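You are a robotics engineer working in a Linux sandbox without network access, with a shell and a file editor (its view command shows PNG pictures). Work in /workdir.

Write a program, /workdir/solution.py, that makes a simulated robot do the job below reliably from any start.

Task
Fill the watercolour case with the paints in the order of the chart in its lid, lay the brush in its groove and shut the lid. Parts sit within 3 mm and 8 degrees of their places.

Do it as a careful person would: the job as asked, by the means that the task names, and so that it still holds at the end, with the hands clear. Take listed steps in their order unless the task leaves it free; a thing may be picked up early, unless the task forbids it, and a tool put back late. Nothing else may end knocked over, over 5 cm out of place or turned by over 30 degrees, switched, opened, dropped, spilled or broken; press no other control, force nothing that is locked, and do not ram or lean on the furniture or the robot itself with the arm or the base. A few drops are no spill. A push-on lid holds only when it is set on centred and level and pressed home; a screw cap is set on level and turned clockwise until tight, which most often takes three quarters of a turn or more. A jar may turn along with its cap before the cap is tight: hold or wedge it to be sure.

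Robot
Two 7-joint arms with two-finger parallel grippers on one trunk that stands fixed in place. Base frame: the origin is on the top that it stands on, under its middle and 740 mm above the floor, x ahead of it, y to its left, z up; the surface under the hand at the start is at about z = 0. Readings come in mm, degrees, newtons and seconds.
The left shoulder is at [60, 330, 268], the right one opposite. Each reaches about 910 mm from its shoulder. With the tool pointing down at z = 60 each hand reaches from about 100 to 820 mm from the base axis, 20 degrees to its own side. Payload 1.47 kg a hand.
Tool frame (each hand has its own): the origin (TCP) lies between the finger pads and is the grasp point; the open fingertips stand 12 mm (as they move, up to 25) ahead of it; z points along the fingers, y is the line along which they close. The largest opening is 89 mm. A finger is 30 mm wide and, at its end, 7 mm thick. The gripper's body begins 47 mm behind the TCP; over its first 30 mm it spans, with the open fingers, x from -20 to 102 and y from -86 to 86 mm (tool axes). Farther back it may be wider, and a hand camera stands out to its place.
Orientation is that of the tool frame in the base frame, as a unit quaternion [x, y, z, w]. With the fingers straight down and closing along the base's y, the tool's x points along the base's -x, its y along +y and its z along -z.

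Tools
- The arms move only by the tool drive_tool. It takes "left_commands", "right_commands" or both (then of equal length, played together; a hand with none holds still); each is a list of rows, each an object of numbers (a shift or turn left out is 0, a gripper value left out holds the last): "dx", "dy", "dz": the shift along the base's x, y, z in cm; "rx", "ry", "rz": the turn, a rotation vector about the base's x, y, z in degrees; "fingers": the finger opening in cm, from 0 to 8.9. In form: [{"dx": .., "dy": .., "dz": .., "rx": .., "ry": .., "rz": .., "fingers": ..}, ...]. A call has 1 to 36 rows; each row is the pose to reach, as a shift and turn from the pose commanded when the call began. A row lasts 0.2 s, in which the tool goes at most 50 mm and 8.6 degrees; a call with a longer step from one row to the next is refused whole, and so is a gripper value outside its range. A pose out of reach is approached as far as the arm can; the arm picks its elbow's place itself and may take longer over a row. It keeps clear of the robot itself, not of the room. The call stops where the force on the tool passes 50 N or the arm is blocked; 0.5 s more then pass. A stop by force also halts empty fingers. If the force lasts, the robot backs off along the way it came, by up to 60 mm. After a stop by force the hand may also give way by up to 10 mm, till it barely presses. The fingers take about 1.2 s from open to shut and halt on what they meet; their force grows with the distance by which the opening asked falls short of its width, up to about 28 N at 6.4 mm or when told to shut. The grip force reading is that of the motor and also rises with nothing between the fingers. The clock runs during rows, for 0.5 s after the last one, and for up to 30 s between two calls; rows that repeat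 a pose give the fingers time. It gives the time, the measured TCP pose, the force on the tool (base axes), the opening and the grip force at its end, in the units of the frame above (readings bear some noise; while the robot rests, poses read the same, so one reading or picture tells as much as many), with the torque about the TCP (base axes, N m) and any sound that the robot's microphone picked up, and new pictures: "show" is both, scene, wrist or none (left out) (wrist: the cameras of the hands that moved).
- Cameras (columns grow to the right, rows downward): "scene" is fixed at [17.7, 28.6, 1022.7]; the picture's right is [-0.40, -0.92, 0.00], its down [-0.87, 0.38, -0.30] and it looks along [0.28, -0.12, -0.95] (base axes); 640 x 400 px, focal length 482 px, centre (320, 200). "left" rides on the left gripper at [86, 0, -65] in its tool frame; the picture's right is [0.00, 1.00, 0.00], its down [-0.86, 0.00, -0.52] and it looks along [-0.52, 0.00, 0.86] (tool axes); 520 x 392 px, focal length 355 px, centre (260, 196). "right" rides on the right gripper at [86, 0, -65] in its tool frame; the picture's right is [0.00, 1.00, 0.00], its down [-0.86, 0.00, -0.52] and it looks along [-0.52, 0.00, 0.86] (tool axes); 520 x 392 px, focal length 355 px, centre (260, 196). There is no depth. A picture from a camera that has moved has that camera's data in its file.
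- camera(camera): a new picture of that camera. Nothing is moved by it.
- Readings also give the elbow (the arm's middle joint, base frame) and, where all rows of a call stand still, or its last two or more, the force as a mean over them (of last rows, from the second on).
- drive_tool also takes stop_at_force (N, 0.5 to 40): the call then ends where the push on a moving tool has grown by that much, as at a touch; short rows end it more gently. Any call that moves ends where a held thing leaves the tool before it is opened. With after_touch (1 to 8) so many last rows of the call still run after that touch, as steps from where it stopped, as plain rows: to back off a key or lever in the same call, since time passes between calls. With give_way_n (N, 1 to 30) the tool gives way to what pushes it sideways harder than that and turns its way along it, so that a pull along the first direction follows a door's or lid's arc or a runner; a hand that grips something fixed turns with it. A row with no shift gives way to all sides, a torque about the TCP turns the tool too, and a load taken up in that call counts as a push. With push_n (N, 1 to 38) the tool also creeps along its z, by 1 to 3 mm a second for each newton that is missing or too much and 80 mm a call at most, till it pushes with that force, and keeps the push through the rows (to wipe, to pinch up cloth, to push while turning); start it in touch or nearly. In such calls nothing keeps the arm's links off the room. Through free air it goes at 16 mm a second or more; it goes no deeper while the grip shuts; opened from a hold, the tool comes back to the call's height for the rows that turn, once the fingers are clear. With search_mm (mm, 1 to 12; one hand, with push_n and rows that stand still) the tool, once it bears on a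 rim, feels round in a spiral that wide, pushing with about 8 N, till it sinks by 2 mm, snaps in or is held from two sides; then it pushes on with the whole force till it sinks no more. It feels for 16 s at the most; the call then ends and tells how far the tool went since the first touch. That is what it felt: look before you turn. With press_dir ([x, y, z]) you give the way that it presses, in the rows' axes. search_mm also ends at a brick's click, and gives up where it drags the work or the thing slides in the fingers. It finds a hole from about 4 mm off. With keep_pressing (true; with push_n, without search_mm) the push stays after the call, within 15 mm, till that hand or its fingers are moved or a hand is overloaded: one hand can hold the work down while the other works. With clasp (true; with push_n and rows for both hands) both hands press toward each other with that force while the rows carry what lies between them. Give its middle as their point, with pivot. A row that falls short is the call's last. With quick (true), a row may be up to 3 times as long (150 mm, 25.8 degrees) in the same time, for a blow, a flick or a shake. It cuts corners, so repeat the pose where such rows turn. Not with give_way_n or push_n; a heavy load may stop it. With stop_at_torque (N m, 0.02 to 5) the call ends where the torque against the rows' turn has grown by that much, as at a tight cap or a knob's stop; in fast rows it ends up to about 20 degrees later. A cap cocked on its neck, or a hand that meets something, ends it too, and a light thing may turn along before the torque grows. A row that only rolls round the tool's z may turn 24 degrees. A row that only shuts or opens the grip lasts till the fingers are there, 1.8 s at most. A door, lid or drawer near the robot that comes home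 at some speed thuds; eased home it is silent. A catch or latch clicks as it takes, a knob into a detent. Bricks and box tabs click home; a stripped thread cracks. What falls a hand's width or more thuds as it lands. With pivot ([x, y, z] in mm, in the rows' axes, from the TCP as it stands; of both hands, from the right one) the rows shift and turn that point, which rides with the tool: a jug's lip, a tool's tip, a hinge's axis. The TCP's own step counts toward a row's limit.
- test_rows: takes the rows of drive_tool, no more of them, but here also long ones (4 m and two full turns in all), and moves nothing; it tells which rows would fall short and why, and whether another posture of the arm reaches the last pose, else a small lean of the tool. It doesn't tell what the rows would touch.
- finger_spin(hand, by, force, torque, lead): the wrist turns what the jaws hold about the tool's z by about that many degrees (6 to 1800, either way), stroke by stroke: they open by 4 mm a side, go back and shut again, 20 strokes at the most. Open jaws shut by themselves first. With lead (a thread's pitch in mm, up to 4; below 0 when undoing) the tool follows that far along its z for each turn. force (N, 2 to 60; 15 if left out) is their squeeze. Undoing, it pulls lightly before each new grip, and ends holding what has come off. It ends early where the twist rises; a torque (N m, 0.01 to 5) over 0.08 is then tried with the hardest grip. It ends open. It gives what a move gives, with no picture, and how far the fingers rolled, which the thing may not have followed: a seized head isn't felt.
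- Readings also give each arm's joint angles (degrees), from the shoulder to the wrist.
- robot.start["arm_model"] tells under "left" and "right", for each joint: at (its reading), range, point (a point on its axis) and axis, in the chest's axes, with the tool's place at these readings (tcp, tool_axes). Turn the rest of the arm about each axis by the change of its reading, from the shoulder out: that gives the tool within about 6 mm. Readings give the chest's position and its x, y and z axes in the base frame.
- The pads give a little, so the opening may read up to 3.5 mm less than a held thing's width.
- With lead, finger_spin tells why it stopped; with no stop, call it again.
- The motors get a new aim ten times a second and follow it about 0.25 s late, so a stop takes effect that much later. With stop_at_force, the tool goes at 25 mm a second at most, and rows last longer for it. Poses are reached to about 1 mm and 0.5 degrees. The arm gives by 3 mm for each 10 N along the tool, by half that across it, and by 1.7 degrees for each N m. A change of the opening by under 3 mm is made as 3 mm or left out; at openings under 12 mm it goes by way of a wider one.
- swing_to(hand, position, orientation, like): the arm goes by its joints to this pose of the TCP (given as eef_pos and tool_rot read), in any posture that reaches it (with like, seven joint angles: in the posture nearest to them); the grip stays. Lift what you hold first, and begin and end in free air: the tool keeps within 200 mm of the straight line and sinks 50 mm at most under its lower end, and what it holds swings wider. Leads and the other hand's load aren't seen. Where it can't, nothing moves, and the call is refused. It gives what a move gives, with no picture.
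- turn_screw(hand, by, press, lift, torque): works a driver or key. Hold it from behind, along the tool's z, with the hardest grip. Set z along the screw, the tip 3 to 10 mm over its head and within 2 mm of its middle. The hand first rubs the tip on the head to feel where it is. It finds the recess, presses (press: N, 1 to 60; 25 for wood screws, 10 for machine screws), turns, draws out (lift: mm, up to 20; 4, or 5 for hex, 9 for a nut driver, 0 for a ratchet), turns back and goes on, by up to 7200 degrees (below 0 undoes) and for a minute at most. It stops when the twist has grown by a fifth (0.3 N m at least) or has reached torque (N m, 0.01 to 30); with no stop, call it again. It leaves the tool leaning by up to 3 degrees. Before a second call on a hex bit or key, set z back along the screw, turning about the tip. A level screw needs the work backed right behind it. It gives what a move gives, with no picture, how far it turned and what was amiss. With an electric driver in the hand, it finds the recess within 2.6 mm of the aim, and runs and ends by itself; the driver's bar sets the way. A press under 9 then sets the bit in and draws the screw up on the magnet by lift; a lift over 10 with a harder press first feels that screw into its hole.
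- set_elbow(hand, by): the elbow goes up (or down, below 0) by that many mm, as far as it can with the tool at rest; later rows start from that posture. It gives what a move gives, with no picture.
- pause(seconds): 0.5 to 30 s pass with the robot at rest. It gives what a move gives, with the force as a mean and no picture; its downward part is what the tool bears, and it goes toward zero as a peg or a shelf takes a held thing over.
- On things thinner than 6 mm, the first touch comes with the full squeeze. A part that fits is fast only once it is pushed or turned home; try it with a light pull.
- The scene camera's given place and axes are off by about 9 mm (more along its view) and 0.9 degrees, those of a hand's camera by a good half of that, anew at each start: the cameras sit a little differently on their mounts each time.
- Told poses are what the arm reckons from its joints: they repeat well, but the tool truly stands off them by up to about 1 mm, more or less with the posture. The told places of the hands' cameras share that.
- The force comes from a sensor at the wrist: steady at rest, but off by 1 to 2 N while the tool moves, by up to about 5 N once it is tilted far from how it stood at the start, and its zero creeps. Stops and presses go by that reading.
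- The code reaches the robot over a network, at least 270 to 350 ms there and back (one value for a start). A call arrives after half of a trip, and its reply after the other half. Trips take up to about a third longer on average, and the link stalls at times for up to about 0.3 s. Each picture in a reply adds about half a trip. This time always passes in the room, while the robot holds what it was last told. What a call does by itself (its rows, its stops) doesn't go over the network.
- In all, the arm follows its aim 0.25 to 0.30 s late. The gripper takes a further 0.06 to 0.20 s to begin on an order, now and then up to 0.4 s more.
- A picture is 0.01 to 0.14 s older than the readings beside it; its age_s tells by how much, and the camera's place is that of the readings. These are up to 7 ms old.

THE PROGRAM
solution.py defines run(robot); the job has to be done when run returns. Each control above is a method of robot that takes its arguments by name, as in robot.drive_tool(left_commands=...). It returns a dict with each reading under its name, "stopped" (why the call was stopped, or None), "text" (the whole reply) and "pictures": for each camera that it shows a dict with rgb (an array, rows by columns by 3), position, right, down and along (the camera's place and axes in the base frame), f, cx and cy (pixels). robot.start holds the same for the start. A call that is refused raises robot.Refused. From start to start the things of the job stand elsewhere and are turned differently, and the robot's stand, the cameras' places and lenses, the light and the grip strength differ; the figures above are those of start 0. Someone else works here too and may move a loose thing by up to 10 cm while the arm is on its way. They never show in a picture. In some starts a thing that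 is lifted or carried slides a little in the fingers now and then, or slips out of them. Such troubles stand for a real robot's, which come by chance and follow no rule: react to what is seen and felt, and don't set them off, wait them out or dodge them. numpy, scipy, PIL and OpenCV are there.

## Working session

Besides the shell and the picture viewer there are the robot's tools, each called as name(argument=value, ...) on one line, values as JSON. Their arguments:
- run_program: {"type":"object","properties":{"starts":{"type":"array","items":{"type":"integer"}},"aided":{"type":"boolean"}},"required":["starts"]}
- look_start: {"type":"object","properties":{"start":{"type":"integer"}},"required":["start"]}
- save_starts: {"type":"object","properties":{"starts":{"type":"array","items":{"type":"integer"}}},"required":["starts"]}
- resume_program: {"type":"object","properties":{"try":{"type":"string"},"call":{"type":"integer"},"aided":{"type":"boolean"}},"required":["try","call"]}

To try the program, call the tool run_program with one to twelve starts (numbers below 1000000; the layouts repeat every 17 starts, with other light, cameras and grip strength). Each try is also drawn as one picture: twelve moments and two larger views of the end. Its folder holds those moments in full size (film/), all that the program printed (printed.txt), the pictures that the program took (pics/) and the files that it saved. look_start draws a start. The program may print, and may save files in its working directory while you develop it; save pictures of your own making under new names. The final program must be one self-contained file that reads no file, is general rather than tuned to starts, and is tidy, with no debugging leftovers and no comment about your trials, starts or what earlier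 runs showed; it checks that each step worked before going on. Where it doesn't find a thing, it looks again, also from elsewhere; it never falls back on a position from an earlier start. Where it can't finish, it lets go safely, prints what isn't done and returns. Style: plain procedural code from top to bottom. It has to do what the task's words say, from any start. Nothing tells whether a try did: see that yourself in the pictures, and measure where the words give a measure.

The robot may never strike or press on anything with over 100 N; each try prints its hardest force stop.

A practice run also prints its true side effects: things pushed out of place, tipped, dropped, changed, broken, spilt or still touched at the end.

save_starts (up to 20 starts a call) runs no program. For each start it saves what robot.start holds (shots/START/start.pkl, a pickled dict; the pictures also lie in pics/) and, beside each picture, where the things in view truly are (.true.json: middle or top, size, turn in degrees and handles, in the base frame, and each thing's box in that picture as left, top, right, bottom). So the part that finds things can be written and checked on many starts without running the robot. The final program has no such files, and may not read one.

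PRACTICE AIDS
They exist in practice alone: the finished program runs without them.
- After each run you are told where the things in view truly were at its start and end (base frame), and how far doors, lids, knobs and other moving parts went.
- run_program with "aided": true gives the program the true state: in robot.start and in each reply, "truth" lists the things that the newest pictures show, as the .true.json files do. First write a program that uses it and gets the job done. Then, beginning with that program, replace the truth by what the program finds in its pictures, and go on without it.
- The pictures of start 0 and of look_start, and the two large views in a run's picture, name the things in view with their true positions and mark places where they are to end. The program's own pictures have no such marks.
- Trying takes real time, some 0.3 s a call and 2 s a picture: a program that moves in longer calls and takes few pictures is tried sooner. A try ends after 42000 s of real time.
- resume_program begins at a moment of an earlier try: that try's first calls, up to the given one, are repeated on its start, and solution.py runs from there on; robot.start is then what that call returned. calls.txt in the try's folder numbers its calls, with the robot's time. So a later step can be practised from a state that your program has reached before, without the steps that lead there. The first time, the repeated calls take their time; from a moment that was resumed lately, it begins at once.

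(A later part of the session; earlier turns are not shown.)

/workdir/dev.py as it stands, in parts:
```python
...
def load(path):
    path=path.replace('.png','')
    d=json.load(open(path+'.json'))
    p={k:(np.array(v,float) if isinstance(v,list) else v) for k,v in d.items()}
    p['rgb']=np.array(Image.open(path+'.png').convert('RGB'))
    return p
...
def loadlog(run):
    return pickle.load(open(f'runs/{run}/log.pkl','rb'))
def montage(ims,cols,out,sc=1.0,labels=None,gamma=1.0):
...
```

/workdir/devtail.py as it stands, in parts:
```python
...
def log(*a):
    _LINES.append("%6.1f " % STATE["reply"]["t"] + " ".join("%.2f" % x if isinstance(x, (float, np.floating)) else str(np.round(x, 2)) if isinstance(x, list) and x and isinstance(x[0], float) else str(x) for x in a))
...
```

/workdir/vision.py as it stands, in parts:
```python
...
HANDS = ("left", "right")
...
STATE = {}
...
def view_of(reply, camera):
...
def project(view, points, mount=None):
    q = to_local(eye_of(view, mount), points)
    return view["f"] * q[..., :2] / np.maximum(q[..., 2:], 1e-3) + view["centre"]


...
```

```bash
cd /workdir; cat job.py exp.py devtail.py dev.py mont.py
```

```text
# ---------------------------------------------------------------- moving

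def heading_and_lean(hand, axes):
    """A tool's heading, counted so that turning between two never crosses the wrist's stop, and its lean."""
    least = -245 if hand == "left" else -195
    angle = (heading(axes[:, 0]) - least) % 360 + least
    return angle, turn(-Z * angle) @ axes


def steps_through(hand, start, poses, stride):
    """Poses from start through the given ones, close enough together to be rows."""
    steps = []
    for goal in poses:
        (a, lean_a), (b, lean_b) = heading_and_lean(hand, start[1]), heading_and_lean(hand, goal[1])
        tilt = turn_of(lean_b @ lean_a.T)
        count = max(1, np.linalg.norm(goal[0] - start[0]) / stride, np.hypot(b - a, np.linalg.norm(tilt)) / 7)
        for f in np.linspace(0, 1, int(np.ceil(count)) + 1)[1:]:
            steps.append((start[0] + f * (goal[0] - start[0]), turn(Z * (a + f * (b - a))) @ turn(f * tilt) @ lean_a))
        start = goal
    return steps


def row_for(start, pose, opening=None):
    shift, spin = (pose[0] - start[0]) / 10, turn_of(pose[1] @ start[1].T)
    row = dict(zip(("dx", "dy", "dz", "rx", "ry", "rz"), map(float, np.r_[shift, spin])))
    return row if opening is None else dict(row, fingers=float(opening) / 10)


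def gap_between(a, b):
    return np.linalg.norm(a[0] - b[0]), np.linalg.norm(turn_of(a[1] @ b[1].T))


def raised(pose, by):
    return pose[0] + Z * by, pose[1]


def at_height(pose, z):
    return raised(pose, z - pose[0][2])


def tool_now(hand):
    return tool_pose(STATE["reply"], hand)


def opening_now(hand):
    return STATE["reply"][hand + "_width"]


def drive(hand, steps, openings, show=False, **options):
    """Play the steps as rows. True if the hand got to the last one."""
    todo = list(zip(steps, openings))
    while todo:
        start, count = STATE[hand]["aim"], 1
        while count < min(36, len(todo)) and gap_between(start, todo[count][0])[1] < 150:
            count += 1
        part, todo = todo[:count], todo[count:]
        if show and not todo:
            options["show"] = "wrist"
        rows = [row_for(start, pose, opening) for pose, opening in part]
        STATE["reply"] = reply = STATE["robot"].drive_tool(**{hand + "_commands": rows}, **options)
        goal, now = part[-1][0], tool_now(hand)
        distance, angle = gap_between(goal, now)
        if reply["stopped"] or distance > 4 or angle > 2.5:
            STATE[hand]["aim"] = now
            return False
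        free = np.linalg.norm(reply[hand + "_force"]) < 2
        STATE[hand]["aim"] = nudge(goal, 0.3 * free * np.r_[now[0] - goal[0], turn_of(now[1] @ goal[1].T)])
    return True


def move(hand, *poses, opening=None, stride=30.0, show=False, **options):
    steps = steps_through(hand, STATE[hand]["aim"], poses, stride)
    steps += steps[-1:] * show
    return drive(hand, steps, [opening] * len(steps), show, **options)


def feel_to(hand, pose, force, **options):
    """Go slowly toward a pose and stop at a touch. True if nothing was met."""
    return move(hand, pose, stride=options.pop("stride", 4.0), stop_at_force=force, **options)


def set_fingers(hand, opening, show=False):
    drive(hand, [STATE[hand]["aim"]], [opening], show)
    return opening_now(hand)


def hand_view(hand):
    """The picture that came with the last move, or else a new one."""
    reply = STATE["reply"]
    if hand not in (reply.get("pictures") or {}):
        reply = dict(reply, pictures=STATE["robot"].camera(camera=hand)["pictures"])
    return view_of(reply, hand)


def can_reach(hand, *poses):
    start = STATE[hand]["aim"]
    steps = steps_through(hand, start, poses, 45.0)
    steps = steps[::-1][::len(steps) // 36 + 1][::-1]
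    text = STATE["robot"].test_rows(**{hand + "_commands": [row_for(start, pose) for pose in steps]})["text"]
    log("test_rows", text)
    return "short" not in text.replace("falls short", "").replace("fall short", "")


def hand_points(opening):
    """Points on the outside of the fingers, their links, the gripper's body and the camera, in the tool frame."""
    half, tip = opening / 2, tip_reach(opening)
    blocks = [((-15, 0, 15), (-half - 8, 0, half + 8), (tip + 10, tip)),
              ((-15, 15), (-half - 15, half + 15), (tip - 15, tip - 35)),
              ((-12, 12), (-55 - 0.7 * half, 55 + 0.7 * half), (tip - 62, tip - 76)),
              ((-22, 10, 40), (-52, -26, 0, 26, 52), (-47, -75)),
              ((-40, 0, 40), (-50, 0, 50), (-105, -140, -200)),
              ((55, 70, 86, 102), (-17, 0, 17), (-47, -65, -85))]
    return np.array([(x, y, z) for xs, ys, zs in blocks for x in xs for y in ys for z in zs], float)


def clears_lid(poses, opening, margin=6.0):
    lid, low, high = lid_box(STATE["case"], margin)
    points = to_local(lid, np.concatenate([to_base(pose, hand_points(opening)) for pose in poses]))
    return not ((points > low) & (points < high)).all(1).any()


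def route(hand, goal, height, opening):
    """Waypoints to a pose: up, across at that height at least, and down; round or over the lid if it is in the way."""
    start, case = STATE[hand]["aim"], STATE["case"]
    height = max(height, min(start[0][2], goal[0][2]))

    def in_front(pose):
        x, y, z = to_local(case, pose[0])
        return to_base(case, (x, min(y, -5), z)), pose[1]

    for z, detour in ((height, False), (height, True), (max(height, 175), False)):
        a, b = at_height(start, max(z, start[0][2])), at_height(goal, max(z, goal[0][2]))
        way = [a, in_front(a), in_front(b), b] if detour else [a, b]
        if clears_lid(steps_through(hand, a, way[1:], 10.0), max(opening, opening_now(hand))):
            break
    way = [start] + way + [goal]
    return [b for a, b in zip(way, way[1:]) if b is goal or sum(gap_between(a, b)) > 1]


def travel(hand, goal, height=90.0, opening=None, show=False):
    """Go to a pose in free air, changing the arm's posture if need be. True if the hand got there."""
    STATE[hand]["parked"] = False
    if not STATE[OTHER[hand]]["parked"]:
        park(OTHER[hand])
    if move(hand, *route(hand, goal, height, opening or 0), opening=opening, show=show):
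        return True
    if STATE["reply"]["stopped"]:
        return False
    above = at_height(goal, max(goal[0][2], 230))
    move(hand, at_height(STATE[hand]["aim"], max(tool_now(hand)[0][2], 230)))
    try:
        STATE["reply"] = STATE["robot"].swing_to(hand=hand, position=above[0].tolist(), like=STATE[hand]["posture"],
                                                 orientation=Rotation.from_matrix(above[1]).as_quat().tolist())
    except STATE["robot"].Refused as refusal:
        log("swing refused", refusal)
        return False
    STATE[hand]["aim"] = tool_now(hand)
    return move(hand, goal, opening=opening, show=show)


def pointing_down(point, angle, lean=0.0):
    """A tool pose with the camera toward that heading; leaning lifts the camera, so it looks more steeply down."""
    return np.array(point, float), turn(Z * angle) @ turn(-Y * lean) @ POINT_DOWN


def park(hand):
    """Take a hand to its own side, out of the other's way."""
    STATE[hand]["parked"] = True
    spot = STATE["case"][0] + [30, 300 * SIDE[hand], 0]
    move(hand, *route(hand, at_height(pointing_down(spot, -90), 230), 150, 0))


def look_at(hand, point, angle=-180.0, distance=290.0, lean=12.0):
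    """A view with that point in its middle, or None if the hand cannot get there."""
    axes = pointing_down(point, angle, lean)[1]
    origin = point - distance * (axes @ MOUNT[1])[:, 2] - axes @ MOUNT[0]
    return hand_view(hand) if travel(hand, (origin, axes), 170, opening=89, show=True) else None


def hands_for(point):
    return HANDS if point[1] > STATE["case"][0][1] else HANDS[::-1]


def give_up(reason):
    raise RuntimeError(reason)


# ---------------------------------------------------------------- finding things

def search_case(hand):
    """Look for the case with the scene camera, then from above with a hand. Sets its rough pose."""
    score, pose = spot_case(view_of(STATE["robot"].camera(camera="scene"), "scene"))
    log("scene case", score, pose[0])
    spots = [pose[0]] if score > 0.4 else []
    spots += [np.array([x, y, TRAY_TOP]) for x in (330, 230) for y in (0, 200 * SIDE[hand], -200 * SIDE[hand])]
    for spot in spots:
        STATE["case"] = spot, turn(Z * -90)
        view = look_at(hand, spot, distance=380)
        score, pose = spot_case(view) if view else (0, None)
        log("hand case", score, pose and pose[0])
        if score > 0.55:
            STATE["case"] = fit_pose([view], case_edges, pose, [9, 9, 1e-3, 1e-3, 1e-3, 3], (5, 3))[0]
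            return
    give_up("the case was not found")


def study_case(hand):
    """View the case from several sides to calibrate the hand's camera; gives the view that faces the chart."""
    for _ in range(3):
        case, views = STATE["case"], []
        along = heading(case[1][:, 0])
        facing = max(along - 90, -180)
        for point, angle, lean in (((0, -60, 175), facing, 0), ((0, -20, 175), facing, 20),
                                   ((70, -10, 195), along, 0), ((20, -20, 120), along, 0)):
            if travel(hand, pointing_down(to_base(case, point), angle, lean), 170, opening=70, show=True):
                views.append(hand_view(hand))
        score, pose = spot_case(views[0]) if len(views) > 2 else (0, None)
        if score > 0.55 and gap_between(pose, case)[0] < 25:
            STATE[hand]["mount"] = MOUNT
            pose, _ = calibrate(hand, views, pose)
            shares = [fit_pose([view], case_edges, pose, [0.5, 0.5, 0.5, 0.1, 0.1, 0.2], (2,))[1] for view in views]
            log("calibrated", hand, pose[0], heading(pose[1][:, 0]), STATE[hand]["mount"][0], shares)
            if min(shares) > 0.6:
                STATE["case"], STATE[hand]["posture"] = pose, list(STATE["reply"][hand + "_joint angles"])
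                note_white(views[0], pose)
                return views[0]
        search_case(hand)
    give_up("the case could not be measured")


def track_case(view):
    """The case's pose in this view if it is about where it was, else None."""
    for reaches in ((4, 2), (14, 8, 4, 2)):
        pose, share, count = fit_pose([view], case_edges, STATE["case"], [5, 5, 1, 0.15, 0.15, 3], reaches)
        log("case fit", pose[0] - STATE["case"][0], share, count)
        if share > 0.6 and count > 40:
            STATE["case"] = np.r_[pose[0][:2], TRAY_TOP], turn(Z * heading(pose[1][:, 0]))
            return pose
    return None


def refind_case(hand):
    """Look at the case afresh from above; gives the view."""
    for _ in range(2):
        view = look_at(hand, STATE["case"][0], distance=270)
        if view and not track_case(view):
            score, pose = spot_case(view)
            STATE["case"] = pose if score > 0.45 else STATE["case"]
            view = view if track_case(view) else None
        if view:
            return view
        search_case(hand)
    give_up("the case was lost")


def lookouts(near):
    """Places to look at: about a point first, if one is given, then all round the case."""
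    middle = STATE["case"][0]
    grid = [middle + [x, y, 0] for x, ys in ((40, (255, -255)), (0, (0,)), (-90, (200, -200)), (130, (200, -200)),
                                             (20, (390, -390)), (-110, (0,))) for y in ys]
    if near is None:
        return grid
    return [np.r_[near[:2], TRAY_TOP]] + sorted(grid, key=lambda spot: np.linalg.norm(spot - near))


def views_round(near):
    for spot in lookouts(near):
        for hand, angle in [(hand, angle) for angle in (-180, -90) for hand in hands_for(spot)]:
            view = look_at(hand, spot, angle)
            if view:
                yield view
                break


def seated_in(pose, k, case):
    offset = to_local(case, pose[0]) - WELLS[k]
    return np.abs(offset[:2]).max() < 5 and offset[2] < 9


def is_loose(paint):
    return not any(seated_in(paint["pose"], k, STATE["case"]) for k in STATE["filled"])


def survey(chart):
    """Where the paint for each swatch lies (None where none was seen), and where the brush lies."""
    paints, brush = [], None
    for count, view in enumerate(views_round(None), 1):
        for paint in spot_paints(view, STATE["case"]):
            twins = [p for p in paints if np.linalg.norm((p["pose"][0] - paint["pose"][0])[:2]) < 16]
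            if all(p["worth"] < paint["worth"] for p in twins):
                paints = [p for p in paints if all(p is not t for t in twins)] + [paint]
        brush = brush or spot_brush(view, STATE["case"])
        gaps = np.array([[colour_gap(p["colour"], swatch) for p in paints] for swatch in chart]).reshape(len(chart), -1)
        places = [None] * len(chart)
        for k, j in zip(*linear_sum_assignment(np.minimum(gaps, MATCH + 1))):
            places[k] = paints[j]["pose"] if gaps[k, j] < MATCH else None
        log("survey", [(p["pose"][0].round(), p["colour"].round(2)) for p in paints], "\n", gaps.round(1), brush)
        if count >= 2 and (all(places) or count >= 3):
            break
    return places, brush


def paint_in(view, k):
    """The pose of the loose paint in this view that goes with swatch k, or None."""
    chart, best = STATE["chart"], None
    for paint in filter(is_loose, spot_paints(view, STATE["case"], chart[k])):
        gaps = [colour_gap(paint["colour"], swatch) for swatch in chart]
        log("seen", k, paint["pose"][0], paint["pose"][1][2], paint["colour"], np.round(gaps, 1), paint["worth"])
        if gaps[k] < MATCH and gaps[k] < min(gaps) + 0.5 and (best is None or gaps[k] < best[0]):
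            best = gaps[k], paint["pose"]


def hunt(find, near, what):
    """Look round until find(view) gives a pose."""
    for view in views_round(near):
        pose = find(view)
        if pose:
            return pose
    give_up(what + " was not found")


# ---------------------------------------------------------------- the paints into their wells

def compose(a, b):
    return to_base(a, b[0]), a[1] @ b[1]


def relative(a, b):
    """Pose b in the frame of pose a."""
    return to_local(a, b[0]), a[1].T @ b[1]


def tool_for(pose, grip):
    """Where the tool must be for a thing that it holds at grip to be at pose."""
    axes = pose[1] @ grip[1].T
    return pose[0] - axes @ grip[0], axes


def holds(hand, width):
    return abs(opening_now(hand) - width) < 3 and STATE["reply"][hand + "_grip_force"] > 8


def grasp_headings(pose):
    """The two headings of the tool that close its fingers along a paint, the handier one first."""
    angle = (heading(pose[1][:, 1]) + 90) % 180 - 180
    return angle, angle + 180


def pick_paint(k, pose):
    """Take the paint for swatch k by its ends. Gives the hand and grip, or None and where it was last seen."""
    swatch = STATE["chart"][k]
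    for hand, angle in [(hand, angle) for angle in grasp_headings(pose) for hand in hands_for(pose[0])]:
< truncated lines 356-359 >
...          break
    else:
        give_up("a paint lies out of reach")
    views = [hand_view(hand)]
    seen = paint_in(views[0], k)
    if not seen or np.linalg.norm((seen[0] - pose[0])[:2]) > 15:
        return None, seen
    angle += (grasp_headings(seen)[0] - angle + 90) % 180 - 90
    move(hand, pointing_down(seen[0] + Z * (PAINT_GRIP + 32), angle), opening=44, show=True)
    views.append(hand_view(hand))
    pose, share, _ = fit_pose(views, paint_edges(swatch), seen, [5, 5, 5, 0.5, 0.5, 3], (6, 3, 2))
    log("pick fit", pose[0], heading(pose[1][:, 0]), share, likeness(views[1], pose, swatch))
    if share < 0.6 or likeness(views[1], pose, swatch) < 0.06:
        return None, paint_in(views[1], k)
    angle += (grasp_headings(pose)[0] - angle + 90) % 180 - 90
    grasp = pointing_down(pose[0] + Z * PAINT_GRIP, angle)
    move(hand, raised(grasp, 14))
    if feel_to(hand, grasp, 5) or tool_now(hand)[0][2] < grasp[0][2] + 3:
        set_fingers(hand, 24, show=True)
        if holds(hand, PAINT[1]):
            view = hand_view(hand)
            return hand, (np.array([0, 0, view["tool"][0][2] - pose[0][2]]), POINT_DOWN)
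        set_fingers(hand, 44)
    move(hand, raised(STATE[hand]["aim"], 40))
    return None, None


def measure_grip(view, swatch, grip):
    """Where the held paint sits between the fingers; it may have slid or swung since it was taken."""
    tool = view["tool"]
    for slides, swings in (([0], [0]), (np.arange(-8, 8.1, 2), np.arange(-40, 41, 10))):
        guesses = [compose(tool, nudge(grip, np.array([x, 0, z, 0, swing, 0])))
                   for x in slides for z in slides for swing in swings]
        for guess in sorted(guesses, key=lambda pose: -likeness(view, pose, swatch))[:3]:
            pose, share, count = fit_pose([view], paint_edges(swatch, held=True), guess, [3, 1, 3, 0.2, 8, 0.3],
                                          (5, 3, 2), tool[1], halo=0.05)
            g = relative(tool, pose)
            log("grip", g[0], turn_of(g[1] @ POINT_DOWN), share, count)
            if share > 0.8 and count > 45:
                return g
    return None


def place_paint(hand, k, grip):
    """Set the held paint into well k and let go. False if it got lost on the way."""
    swatch, case = STATE["chart"][k], STATE["case"]
    seat = WELLS[k] + Z * (PAINT[2] / 2 - WELL_DEPTH), np.eye(3)
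    over = raised(tool_for(compose(case, seat), grip), 16)
    if not travel(hand, over, 82, show=True) or not holds(hand, PAINT[1]):
        return False
    view = hand_view(hand)
    case, grip = track_case(view), measure_grip(view, swatch, grip)
    target = tool_for(compose((case[0], STATE["case"][1]), seat), grip)
    for off in EXPERIMENT.get(k, []) + [(0, 0, 6)]:
        t = target[0] + case[1] @ [off[0], off[1], 0], target[1]
        move(hand, raised(t, 8))
        e0 = to_local((t[0], case[1]), tool_now(hand)[0])
        feel_to(hand, raised(t, -3), off[2], stride=1.5)
        log("INSERT", k, off, "before", e0, "after", to_local((t[0], case[1]), tool_now(hand)[0]), STATE["reply"][hand + "_force"])
        if off != (0, 0, 6):
            move(hand, raised(t, 8))
    set_fingers(hand, 38)
    move(hand, raised(STATE[hand]["aim"], 45), show=True)
    view = hand_view(hand)
    STATE["filled"].append(k)
    case = track_case(view)
    pose, share, count = fit_pose([view], paint_edges(swatch, held=True), compose(case, seat), [3, 3, 1, 3, 3, 3], (4, 2), halo=0.05)
    log("placed", relative(compose(case, seat), pose)[0], turn_of(relative(compose(case, seat), pose)[1]), share, count)
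    return True


def fill_well(k, pose):
    near = None
    for _ in range(10):
        pose = pose or hunt(lambda view: paint_in(view, k), near, "paint %d" % (k + 1))
        near = pose[0]
        hand, result = pick_paint(k, pose)
        pose = None if hand else result
        if hand:
            if place_paint(hand, k, result):
                return
            near = tool_now(hand)[0]
    give_up("paint %d could not be set in" % (k + 1))


# ---------------------------------------------------------------- the brush into its groove

def brush_grip_at(depth):
    return np.array([-BRUSH_HOLD_X, 0, depth]), POINT_DOWN


def pick_brush(pose):
    """Take the brush by its handle. Gives the hand and grip, or None and where it was last seen."""
    def grasp_of(pose):
        level = pose[0], turn(Z * heading(pose[1][:, 0]))
        return pointing_down(to_base(pose, X * BRUSH_HOLD_X) + Z * BRUSH_GRIP, heading(level[1][:, 0]))

    for hand in hands_for(pose[0]):
        first = raised(compose(grasp_of(pose), (np.array([25.0, 35, 0]), np.eye(3))), 100)
        if travel(hand, first, 110, opening=70, show=True):
            break
    else:
        give_up("the brush lies out of reach")
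    views = [hand_view(hand)]
    seen = spot_brush(views[0], STATE["case"])
    if not seen or np.linalg.norm((seen[0] - pose[0])[:2]) > 15:
        return None, seen
    move(hand, raised(compose(grasp_of(seen), (np.array([10.0, -15, 0]), np.eye(3))), 45), opening=60, show=True)
    views.append(hand_view(hand))
    pose, share, count = fit_pose(views, brush_edges, seen, [5, 5, 8, 1e-3, 4, 3], (8, 4, 2), seen[1], halo=1.0)
    log("brush fit", pose[0], heading(pose[1][:, 0]), pose[1][2, 0] * 57.3, share, count)
    if share < 0.5:
        return None, None
    grasp = grasp_of(pose)
    move(hand, raised(grasp, 16), opening=26)
    if feel_to(hand, grasp, 5) or tool_now(hand)[0][2] < grasp[0][2] + 2:
        set_fingers(hand, 0)
        if holds(hand, 2 * BRUSH_RADIUS):
            origin, axes = relative(tool_now(hand), pose)
            return hand, (origin * [1, 0, 1], turn(Y * turn_of(axes @ POINT_DOWN)[1]) @ POINT_DOWN)
        set_fingers(hand, 26)
    move(hand, raised(STATE[hand]["aim"], 40))
    return None, None


def place_brush(hand, grip):
    seat = GROOVE_AT + Z * (BRUSH_RADIUS - WELL_DEPTH), np.eye(3)
    over = raised(tool_for(compose(STATE["case"], seat), grip), 20)
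    if not travel(hand, over, 85, show=True) or not holds(hand, 2 * BRUSH_RADIUS):
        return False
    view = hand_view(hand)
    case = track_case(view)
    pose, share, count = fit_pose([view], brush_edges, compose(view["tool"], grip), [5, 0.5, 1, 1e-3, 2, 0.3], (12, 6, 3, 2), view["tool"][1], halo=1.0)
    log("brush grip", grip[0], turn_of(grip[1] @ POINT_DOWN), relative(view["tool"], pose)[0], turn_of(relative(view["tool"], pose)[1] @ POINT_DOWN), share, count)
    grip = relative(view["tool"], pose)
    target = tool_for(compose((case[0], STATE["case"][1]), seat), grip)
    move(hand, raised(target, 10))
    feel_to(hand, target, 3, stride=1.5)
    log("brush in", tool_now(hand)[0] - target[0])
    move(hand, raised(STATE[hand]["aim"], 0.7))
    set_fingers(hand, 19)
    move(hand, raised(STATE[hand]["aim"], 45))
    STATE["brush_laid"] = True
    return True


def lay_brush(pose):
    near = None
    for _ in range(8):
        pose = pose or hunt(lambda view: spot_brush(view, STATE["case"]), near, "the brush")
        near = pose[0]
        hand, result = pick_brush(pose)
        pose = None if hand else result
        if hand:
            if place_brush(hand, result):
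                return
            near = tool_now(hand)[0]
    give_up("the brush could not be laid in")


# ---------------------------------------------------------------- the lid

def astride_lid(case, angle):
    """The tool pose and opening with one finger under the lid's free edge and the other loosely behind it."""
    lean = np.clip(90 - angle, -15, 35)
    slant = np.radians(abs(90 - angle - lean))
    opening = LID_THICKNESS / np.cos(slant) + 12 * np.tan(slant) + 9
    axes = case[1] @ turn(X * lean) @ POINT_DOWN
    edge = to_base(lid_pose(case, angle), (0, -LID_LENGTH - 1, 0))
    slack, depth = np.interp(angle, [40, 90], [0.5, 4]), np.interp(angle, [10, 60], [10, 14])
    return (edge - axes @ [0, opening / 2 - slack, tip_reach(opening) - depth], axes), opening


def shut_lid(hand):
    case = STATE["case"]
    arc = [astride_lid(case, angle) for angle in np.linspace(LID_OPEN, 9, 34)]
    start = arc[0][0]
    travel(hand, compose(start, (-Z * 35, np.eye(3))), 170, opening=arc[0][1] + 10, show=True)
    log("reach", can_reach(hand, *[a[0] for a in arc[::4]]))
    log("lid on", feel_to(hand, start, 4, opening=arc[0][1] + 6))
    for i in range(0, 34, 6):
        log("arc", drive(hand, [a[0] for a in arc[i:i + 6]], [a[1] for a in arc[i:i + 6]], show=True), STATE["reply"][hand + "_force"])
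    away = compose(arc[-1][0], (Y * 10, np.eye(3)))
    move(hand, away, stride=1.5, show=True)
    move(hand, compose(away, (-Z * 40, np.eye(3))), show=True)
    top = pointing_down(to_base(case, (0, -35, LID_THICKNESS + tip_reach(20))), heading(case[1][:, 0]))
    move(hand, raised(STATE[hand]["aim"], 25), raised(top, 25), raised(top, 10), opening=20)
    feel_to(hand, raised(top, -5), 6, stride=2)
    log("lid top", tool_now(hand)[0] - top[0])
    move(hand, raised(top, 60), show=True)


# ---------------------------------------------------------------- the job

def run(robot):
    STATE.clear()
    STATE.update(robot=robot, reply=robot.start, filled=[], brush_laid=False)
    for hand in HANDS:
        STATE[hand] = {"mount": MOUNT, "white": np.ones(3, np.float32), "aim": tool_now(hand), "parked": True,
                       "posture": list(robot.start[hand + "_joint angles"])}
    try:
        search_case("left")
        charts = [read_chart(study_case(hand), STATE["case"]) for hand in HANDS]
        STATE["chart"] = np.mean(charts, 0)
        log("chart", STATE["chart"].T)
        places, brush = survey(STATE["chart"])
        for k, pose in enumerate(places):
            fill_well(k, pose)
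        lay_brush(brush)
        refind_case("right")
        shut_lid("right")
    except RuntimeError as trouble:
        print("Not done:", trouble)
    for hand in HANDS:
        park(hand)
EXPERIMENT = {0: [(0.6,0,3),(1.0,0,3),(1.5,0,3),(1.0,0,8),(1.5,0,8),(2,0,8)], 1: [(-0.6,0,3),(-1.0,0,3),(-1.5,0,3),(-1.0,0,8),(-1.5,0,8),(-2,0,8)],
 2: [(0,0.6,3),(0,1,3),(0,1.5,3),(0,1,8),(0,1.5,8),(0,2,8)], 3: [(0,-0.6,3),(0,-1,3),(0,-1.5,3),(0,-1,8),(0,-1.5,8),(0,-2,8)]}


# ---- development wrapper
import pickle, traceback
np.set_printoptions(precision=2, suppress=True, linewidth=200)
_LOG = []
_LINES = []
def log(*a):
    _LINES.append("%6.1f " % STATE["reply"]["t"] + " ".join("%.2f" % x if isinstance(x, (float, np.floating)) else str(np.round(x, 2)) if isinstance(x, list) and x and isinstance(x[0], float) else str(x) for x in a))
class _Spy:
    def __init__(s, r): s.r = r; s.start = r.start; s.Refused = r.Refused; s.n = 0
    def __getattr__(s, name):
        def f(**kw):
            out = getattr(s.r, name)(**kw); s.n += 1
            if name != "test_rows":
                extra = [l[:170] for l in out["text"].split("\n") if l and not l.startswith(("left_", "right_", "chest", "t:")) and "joints allow" not in l and "changed by as much" not in l]
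                if extra: log("   ! call", s.n, name, extra)
            if out.get("pictures"):
                keep = {k: v for k, v in out.items() if k != "text"}
                for k, v in STATE["reply"].items():
                    if k != "text": keep.setdefault(k, v)
                _LOG.append(dict(n=s.n, st=keep, case=STATE.get("case"), filled=list(STATE["filled"]), brush_laid=STATE["brush_laid"], cal={h: dict(STATE[h]) for h in HANDS}, chart=STATE.get("chart")))
                t = [(x["name"].split()[0 if "paint" in x["name"] else -1], x["centre"], x.get("yaw", x.get("now")), x.get("tilt")) for x in out.get("truth", []) if "board" not in x["name"] and "leaflet" not in x["name"]]
                moved = [x for x in t if _SEEN.get(x[0]) != x]
                _SEEN.update({x[0]: x for x in t})
                log("   pic", len(_LOG) - 1, "call", s.n, list(out["pictures"]), moved or "")
            return out
        return f
_SEEN = {}
_run = run
def run(robot):
    try:
        _run(_Spy(robot))
    except Exception:
        _LINES.append(traceback.format_exc()); print(traceback.format_exc()[-600:])
    open("log.txt", "w").write("\n".join(_LINES) + "\n")
    pickle.dump(_LOG, open("log.pkl", "wb"))
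import json, numpy as np, cv2
from PIL import Image
def load(path):
    path=path.replace('.png','')
    d=json.load(open(path+'.json'))
    p={k:(np.array(v,float) if isinstance(v,list) else v) for k,v in d.items()}
    p['rgb']=np.array(Image.open(path+'.png').convert('RGB'))
    return p
def proj(p,P):
    d=np.asarray(P,float)-p['position']
    z=d@p['along']
    return np.stack([p['cx']+p['f']*(d@p['right'])/z,p['cy']+p['f']*(d@p['down'])/z],-1)
def ray(p,uv):
    uv=np.asarray(uv,float)
    return p['along']+((uv[...,0]-p['cx'])/p['f'])[...,None]*p['right']+((uv[...,1]-p['cy'])/p['f'])[...,None]*p['down']
def onz(p,uv,z):
    r=ray(p,uv); return p['position']+r*((z-p['position'][2])/r[...,2])[...,None]
def ortho(p,o,eu,ev,ur,vr,s,off=-0.5):
    u=np.arange(ur[0],ur[1],s); v=np.arange(vr[0],vr[1],s)
    P=np.asarray(o,float)+u[None,:,None]*np.asarray(eu)+v[:,None,None]*np.asarray(ev)
    uv=(proj(p,P)+off).astype(np.float32)
    return cv2.remap(p['rgb'],uv[...,0],uv[...,1],cv2.INTER_CUBIC)
def grid(im,ur,vr,s,step=10):
    im=im.copy()
    for u in range(int(np.ceil(ur[0]/step))*step,int(ur[1]),step):
        x=int(round((u-ur[0])/s)); cv2.line(im,(x,0),(x,8),(0,255,0),1); cv2.putText(im,str(u),(x-8,20),0,0.3,(0,255,0))
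    for v in range(int(np.ceil(vr[0]/step))*step,int(vr[1]),step):
        y=int(round((v-vr[0])/s)); cv2.line(im,(0,y),(8,y),(0,255,0),1); cv2.putText(im,str(v),(10,y+3),0,0.3,(0,255,0))
    return im
import pickle
def loadlog(run):
    return pickle.load(open(f'runs/{run}/log.pkl','rb'))
def montage(ims,cols,out,sc=1.0,labels=None,gamma=1.0):
    ims=[np.ascontiguousarray(((i/255.)**gamma*255).astype(np.uint8)) for i in ims]
    ims=[cv2.resize(i,None,fx=sc,fy=sc,interpolation=cv2.INTER_CUBIC if sc>1 else cv2.INTER_AREA) for i in ims]
    w=max(i.shape[1] for i in ims);h=max(i.shape[0] for i in ims)
    W=np.zeros((h*((len(ims)+cols-1)//cols),w*cols,3),np.uint8)
    for k,i in enumerate(ims):
        if labels: cv2.putText(i,str(labels[k]),(3,14),0,0.45,(0,255,0))
        W[(k//cols)*h:(k//cols)*h+i.shape[0],(k%cols)*w:(k%cols)*w+i.shape[1]]=i
    Image.fromarray(W).save(out)
import sys
from PIL import Image, ImageDraw
# usage: mont.py out cols scale rot files...
out, cols, sc, rot = sys.argv[1], int(sys.argv[2]), float(sys.argv[3]), int(sys.argv[4])
ims=[]
for f in sys.argv[5:]:
    im=Image.open(f).convert('RGB').rotate(rot,expand=True)
    im=im.resize((int(im.width*sc),int(im.height*sc)),Image.LANCZOS)
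    ImageDraw.Draw(im).text((3,3),'/'.join(f.split('/')[-3:]).replace('/pics',''),fill=(255,255,0))
    ims.append(im)
w=max(i.width for i in ims);h=max(i.height for i in ims)
W=Image.new('RGB',(w*cols,h*((len(ims)+cols-1)//cols)))
for k,i in enumerate(ims): W.paste(i,((k%cols)*w,(k//cols)*h))
W.save(out)
```

View /workdir/runs/005_start1/film.png

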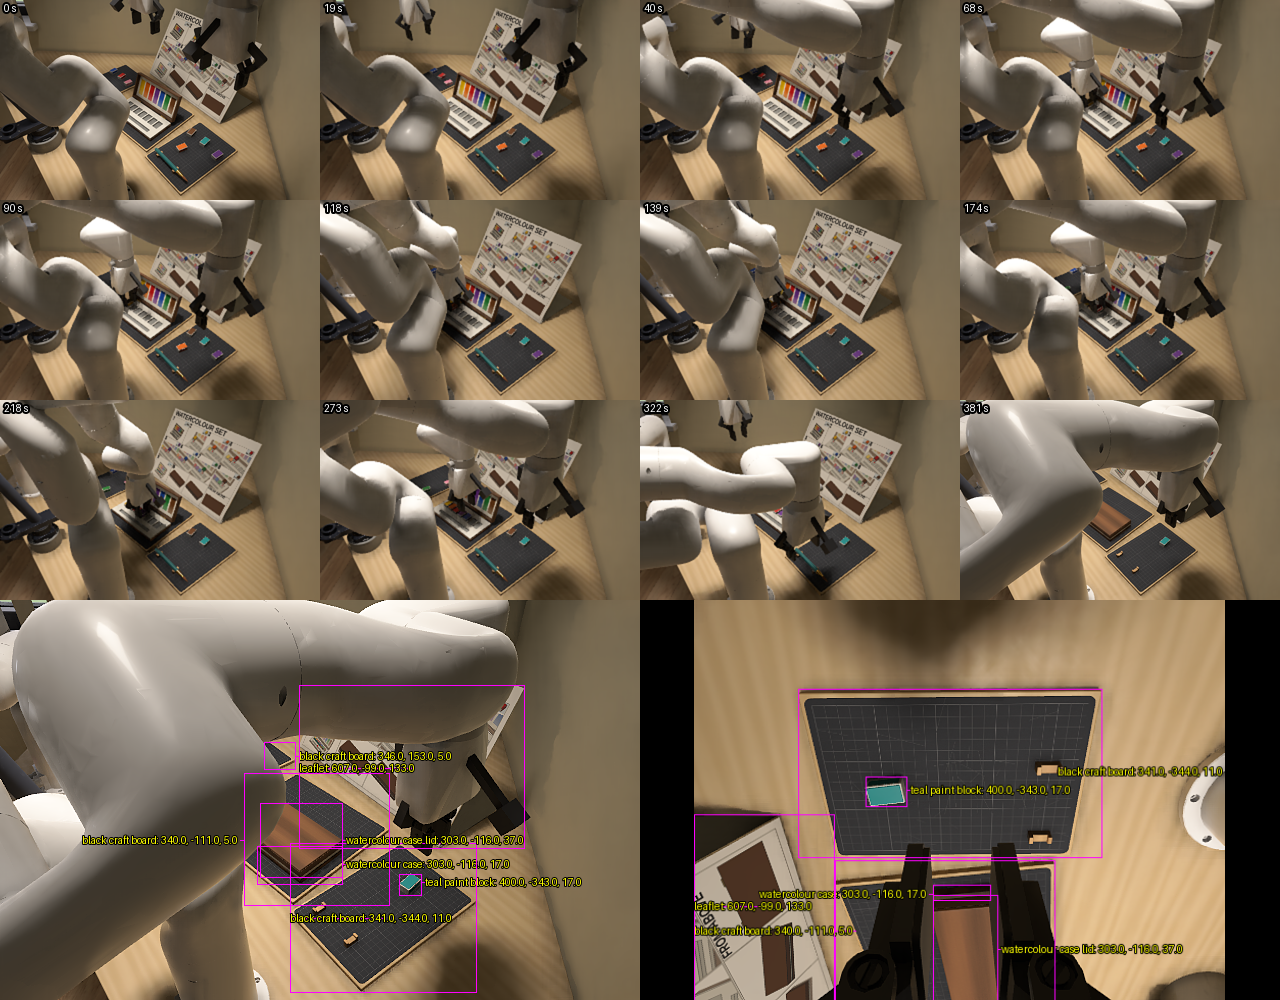

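```bash
cd /workdir; sed -n 350,362p job.py; cat runs/005_start1/printed.txt; sed -n 170,200p runs/005_start1/calls.txt | cut -c1-250; ls runs/005_start1/pics | tail -30
```

```text
def pick_paint(k, pose):
    """Take the paint for swatch k by its ends. Gives the hand and grip, or None and where it was last seen."""
    swatch = STATE["chart"][k]
    for hand, angle in [(hand, angle) for angle in grasp_headings(pose) for hand in hands_for(pose[0])]:
        grasp = pointing_down(pose[0] + Z * PAINT_GRIP, angle)
        first = raised(compose(grasp, (-X * 40, np.eye(3))), 85)
        if clears_lid([grasp, raised(grasp, 30)], 44, 3) and travel(hand, first, 110, opening=60, show=True):
            break
    else:
        give_up("a paint lies out of reach")
    views = [hand_view(hand)]
170 334.1 s drive_tool
171 336.4 s drive_tool
172 337.4 s drive_tool
173 338.9 s drive_tool
174 340.2 s drive_tool
175 344.8 s drive_tool
176 349.3 s drive_tool
177 349.8 s test_rows
178 352.6 s drive_tool
179 354.7 s drive_tool
180 356.9 s drive_tool
181 360.0 s drive_tool
182 363.4 s drive_tool
183 365.1 s drive_tool
184 366.9 s drive_tool
185 368.5 s drive_tool
186 369.7 s drive_tool
187 372.2 s drive_tool
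188 374.6 s drive_tool
189 376.3 s drive_tool
190 377.5 s drive_tool
191 381.0 s drive_tool
198_right.json
198_right.png
199_right.json
199_right.png
201_right.json
201_right.png
205_right.json
205_right.png
212_right.json
212_right.png
213_right.json
213_right.png
216_right.json
216_right.png
217_right.json
217_right.png
219_right.json
219_right.png
220_right.json
220_right.png
221_right.json
221_right.png
222_right.json
222_right.png
223_right.json
223_right.png
224_right.json
224_right.png
227_right.json
227_right.png
```

```bash
cd /workdir; python3 mont.py v/a.png 4 0.75 180 runs/005_start1/pics/{205,212,213,216,217,219,220,221,222,223,224,227}_right.png; python3 - <<'E'
import pickle,numpy as np
L=pickle.load(open('runs/005_start1/log.pkl','rb'))
for e in L[49:]:
    s=e['st']; print(e['n'], s['right_eef_pos'], s['right_joint angles'], s['right_elbow'], s['right_width'])
print(L[0]['st'].keys())
E
```

```text
169 [270.5, -105.8, 67.5] [66.3, -14.0, -21.3, 161.4, -9.7, 31.6, 136.8] [68.0, -358.9, 564.1] 11.5
175 [284.9, -115.2, 197.7] [-41.3, -58.1, 61.4, 137.7, 48.0, 95.5, 175.4] [-86.8, -139.8, 444.1] 88.8
176 [416.5, -102.9, 159.4] [-78.4, -29.2, 98.9, 117.2, 32.5, 77.7, 88.4] [80.9, -172.9, 520.0] 44.9
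179 [379.6, -107.5, 134.1] [-52.9, -29.3, 81.8, 134.2, 35.5, 62.5, 89.5] [19.0, -190.0, 527.0] 33.6
180 [343.6, -111.3, 137.5] [-23.6, -46.0, 66.5, 153.3, 49.8, 48.1, 87.8] [-100.9, -206.9, 486.0] 33.6
181 [309.0, -115.4, 128.2] [16.2, -38.4, 43.2, 174.0, 6.5, 15.1, 134.7] [-95.9, -337.8, 521.1] 33.6
182 [285.4, -117.7, 110.3] [24.3, -37.3, 32.4, 177.9, -32.7, 12.4, 169.2] [-81.1, -362.9, 528.1] 36.8
183 [279.5, -118.7, 101.6] [24.3, -36.0, 31.7, 178.3, -38.5, 11.3, 174.7] [-74.9, -361.2, 531.1] 41.2
184 [279.5, -118.7, 101.6] [24.3, -35.9, 31.7, 178.3, -38.5, 11.3, 174.7] [-74.9, -361.2, 531.1] 48.4
185 [279.5, -118.7, 101.6] [24.3, -35.9, 31.7, 178.3, -38.5, 11.3, 174.7] [-74.9, -361.2, 531.1] 48.4
186 [279.5, -118.7, 101.6] [24.3, -35.9, 31.7, 178.3, -38.5, 11.3, 174.7] [-74.9, -361.2, 531.1] 48.4
189 [268.7, -119.7, 134.3] [51.7, -27.2, -6.6, 159.1, -4.4, 47.9, 132.1] [10.0, -401.9, 552.0] 20.4
dict_keys(['stopped', 'taken', 'truth', 'pictures', 't', 'left_eef_pos', 'left_tool_rot', 'left_force', 'left_wrist_torque', 'left_width', 'left_grip_force', 'left_joint angles', 'left_elbow', 'right_eef_pos', 'right_tool_rot', 'right_force', 'right_wrist_torque', 'right_width', 'right_grip_force', 'right_joint angles', 'right_elbow', 'chest position', 'chest axes', 'arm_model'])
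```

View /workdir/v/a.png

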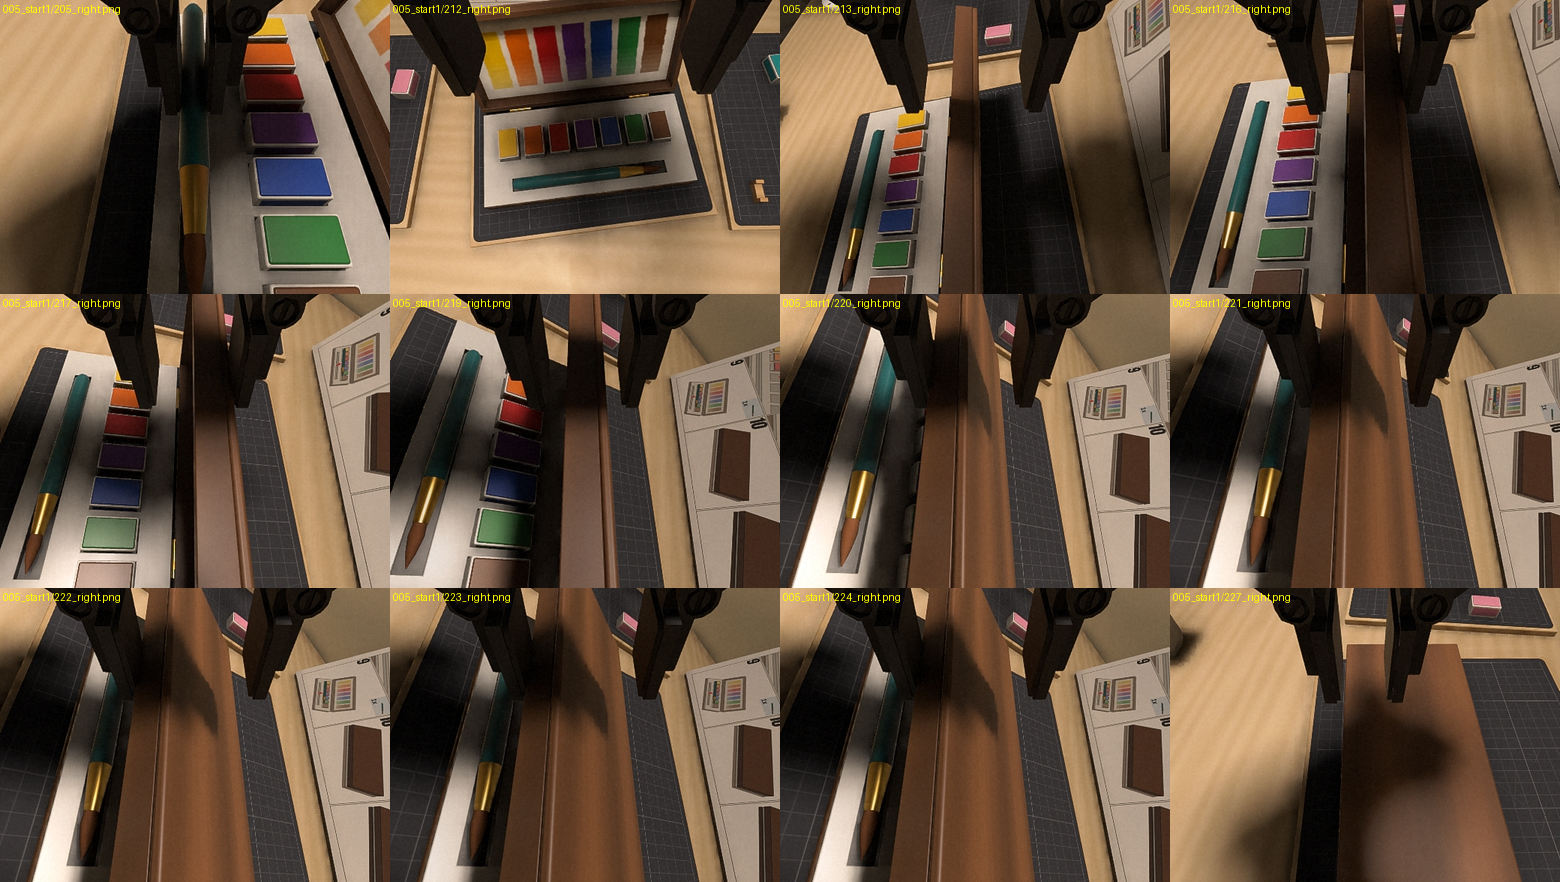

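```bash
cd /workdir; cat t5.py; cat > h.py <<'E'
import numpy as np, pickle, cv2, sys
np.set_printoptions(precision=2, suppress=True, linewidth=200)
exec(open('vision.py').read()); exec(open('job.py').read())
from dev import loadlog, montage
def log(*a): print(*[np.round(x,2) if isinstance(x,(float,np.floating,list)) else x for x in a])
def setup(e, cam=None):
    STATE.clear(); STATE.update(case=e['case'], filled=list(e['filled']), brush_laid=e['brush_laid'], chart=e['chart'], reply=e['st'])
    for h in HANDS: STATE[h]=dict(e['cal'][h])
    return view_of(e['st'], cam or list(e['st']['pictures'])[0])
def draw(view, pts, col=(0,255,0), im=None, sc=3):
    if im is None: im=cv2.resize(view['rgb'].astype(np.uint8),None,fx=sc,fy=sc,interpolation=cv2.INTER_CUBIC)
    for p in project(view,pts): cv2.circle(im,tuple(np.round((p+0.5)*sc-0.5).astype(int)),1,col,-1)
    return im
E
python3 - <<'E'
exec(open('/workdir/h.py').read())
L=loadlog('005_start1')
montage([L[i]['st']['pictures'][list(L[i]['st']['pictures'])[0]]['rgb'][::-1,::-1] for i in (16,21,26,31,36,41,46,45,50)],3,'v/a.png',1.0,labels=(16,21,26,31,36,41,46,45,50))
E
```

```text
from vision import *
import time
from dev import loadlog, montage
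np.set_printoptions(precision=2,suppress=True,linewidth=170)
def setup(L,verbose=True):
  for h in HANDS:
    STATE[h]={'mount':MOUNT,'white':np.ones(3)}; STATE['filled']=[0] if h=='right' else []
    V=[view_of(l['st'],h) for l in L if l['hand']==h and l['tag']=='cal']
    p,sh=calibrate(h,V,spot_case(V[1])[1]); note_white(V[1],p)
    chart=read_chart(V[1],p)
    if verbose: print(h,STATE[h]['white'],p[0],STATE[h]['mount'][0],sh); print(chart.T)
  return p,chart
```

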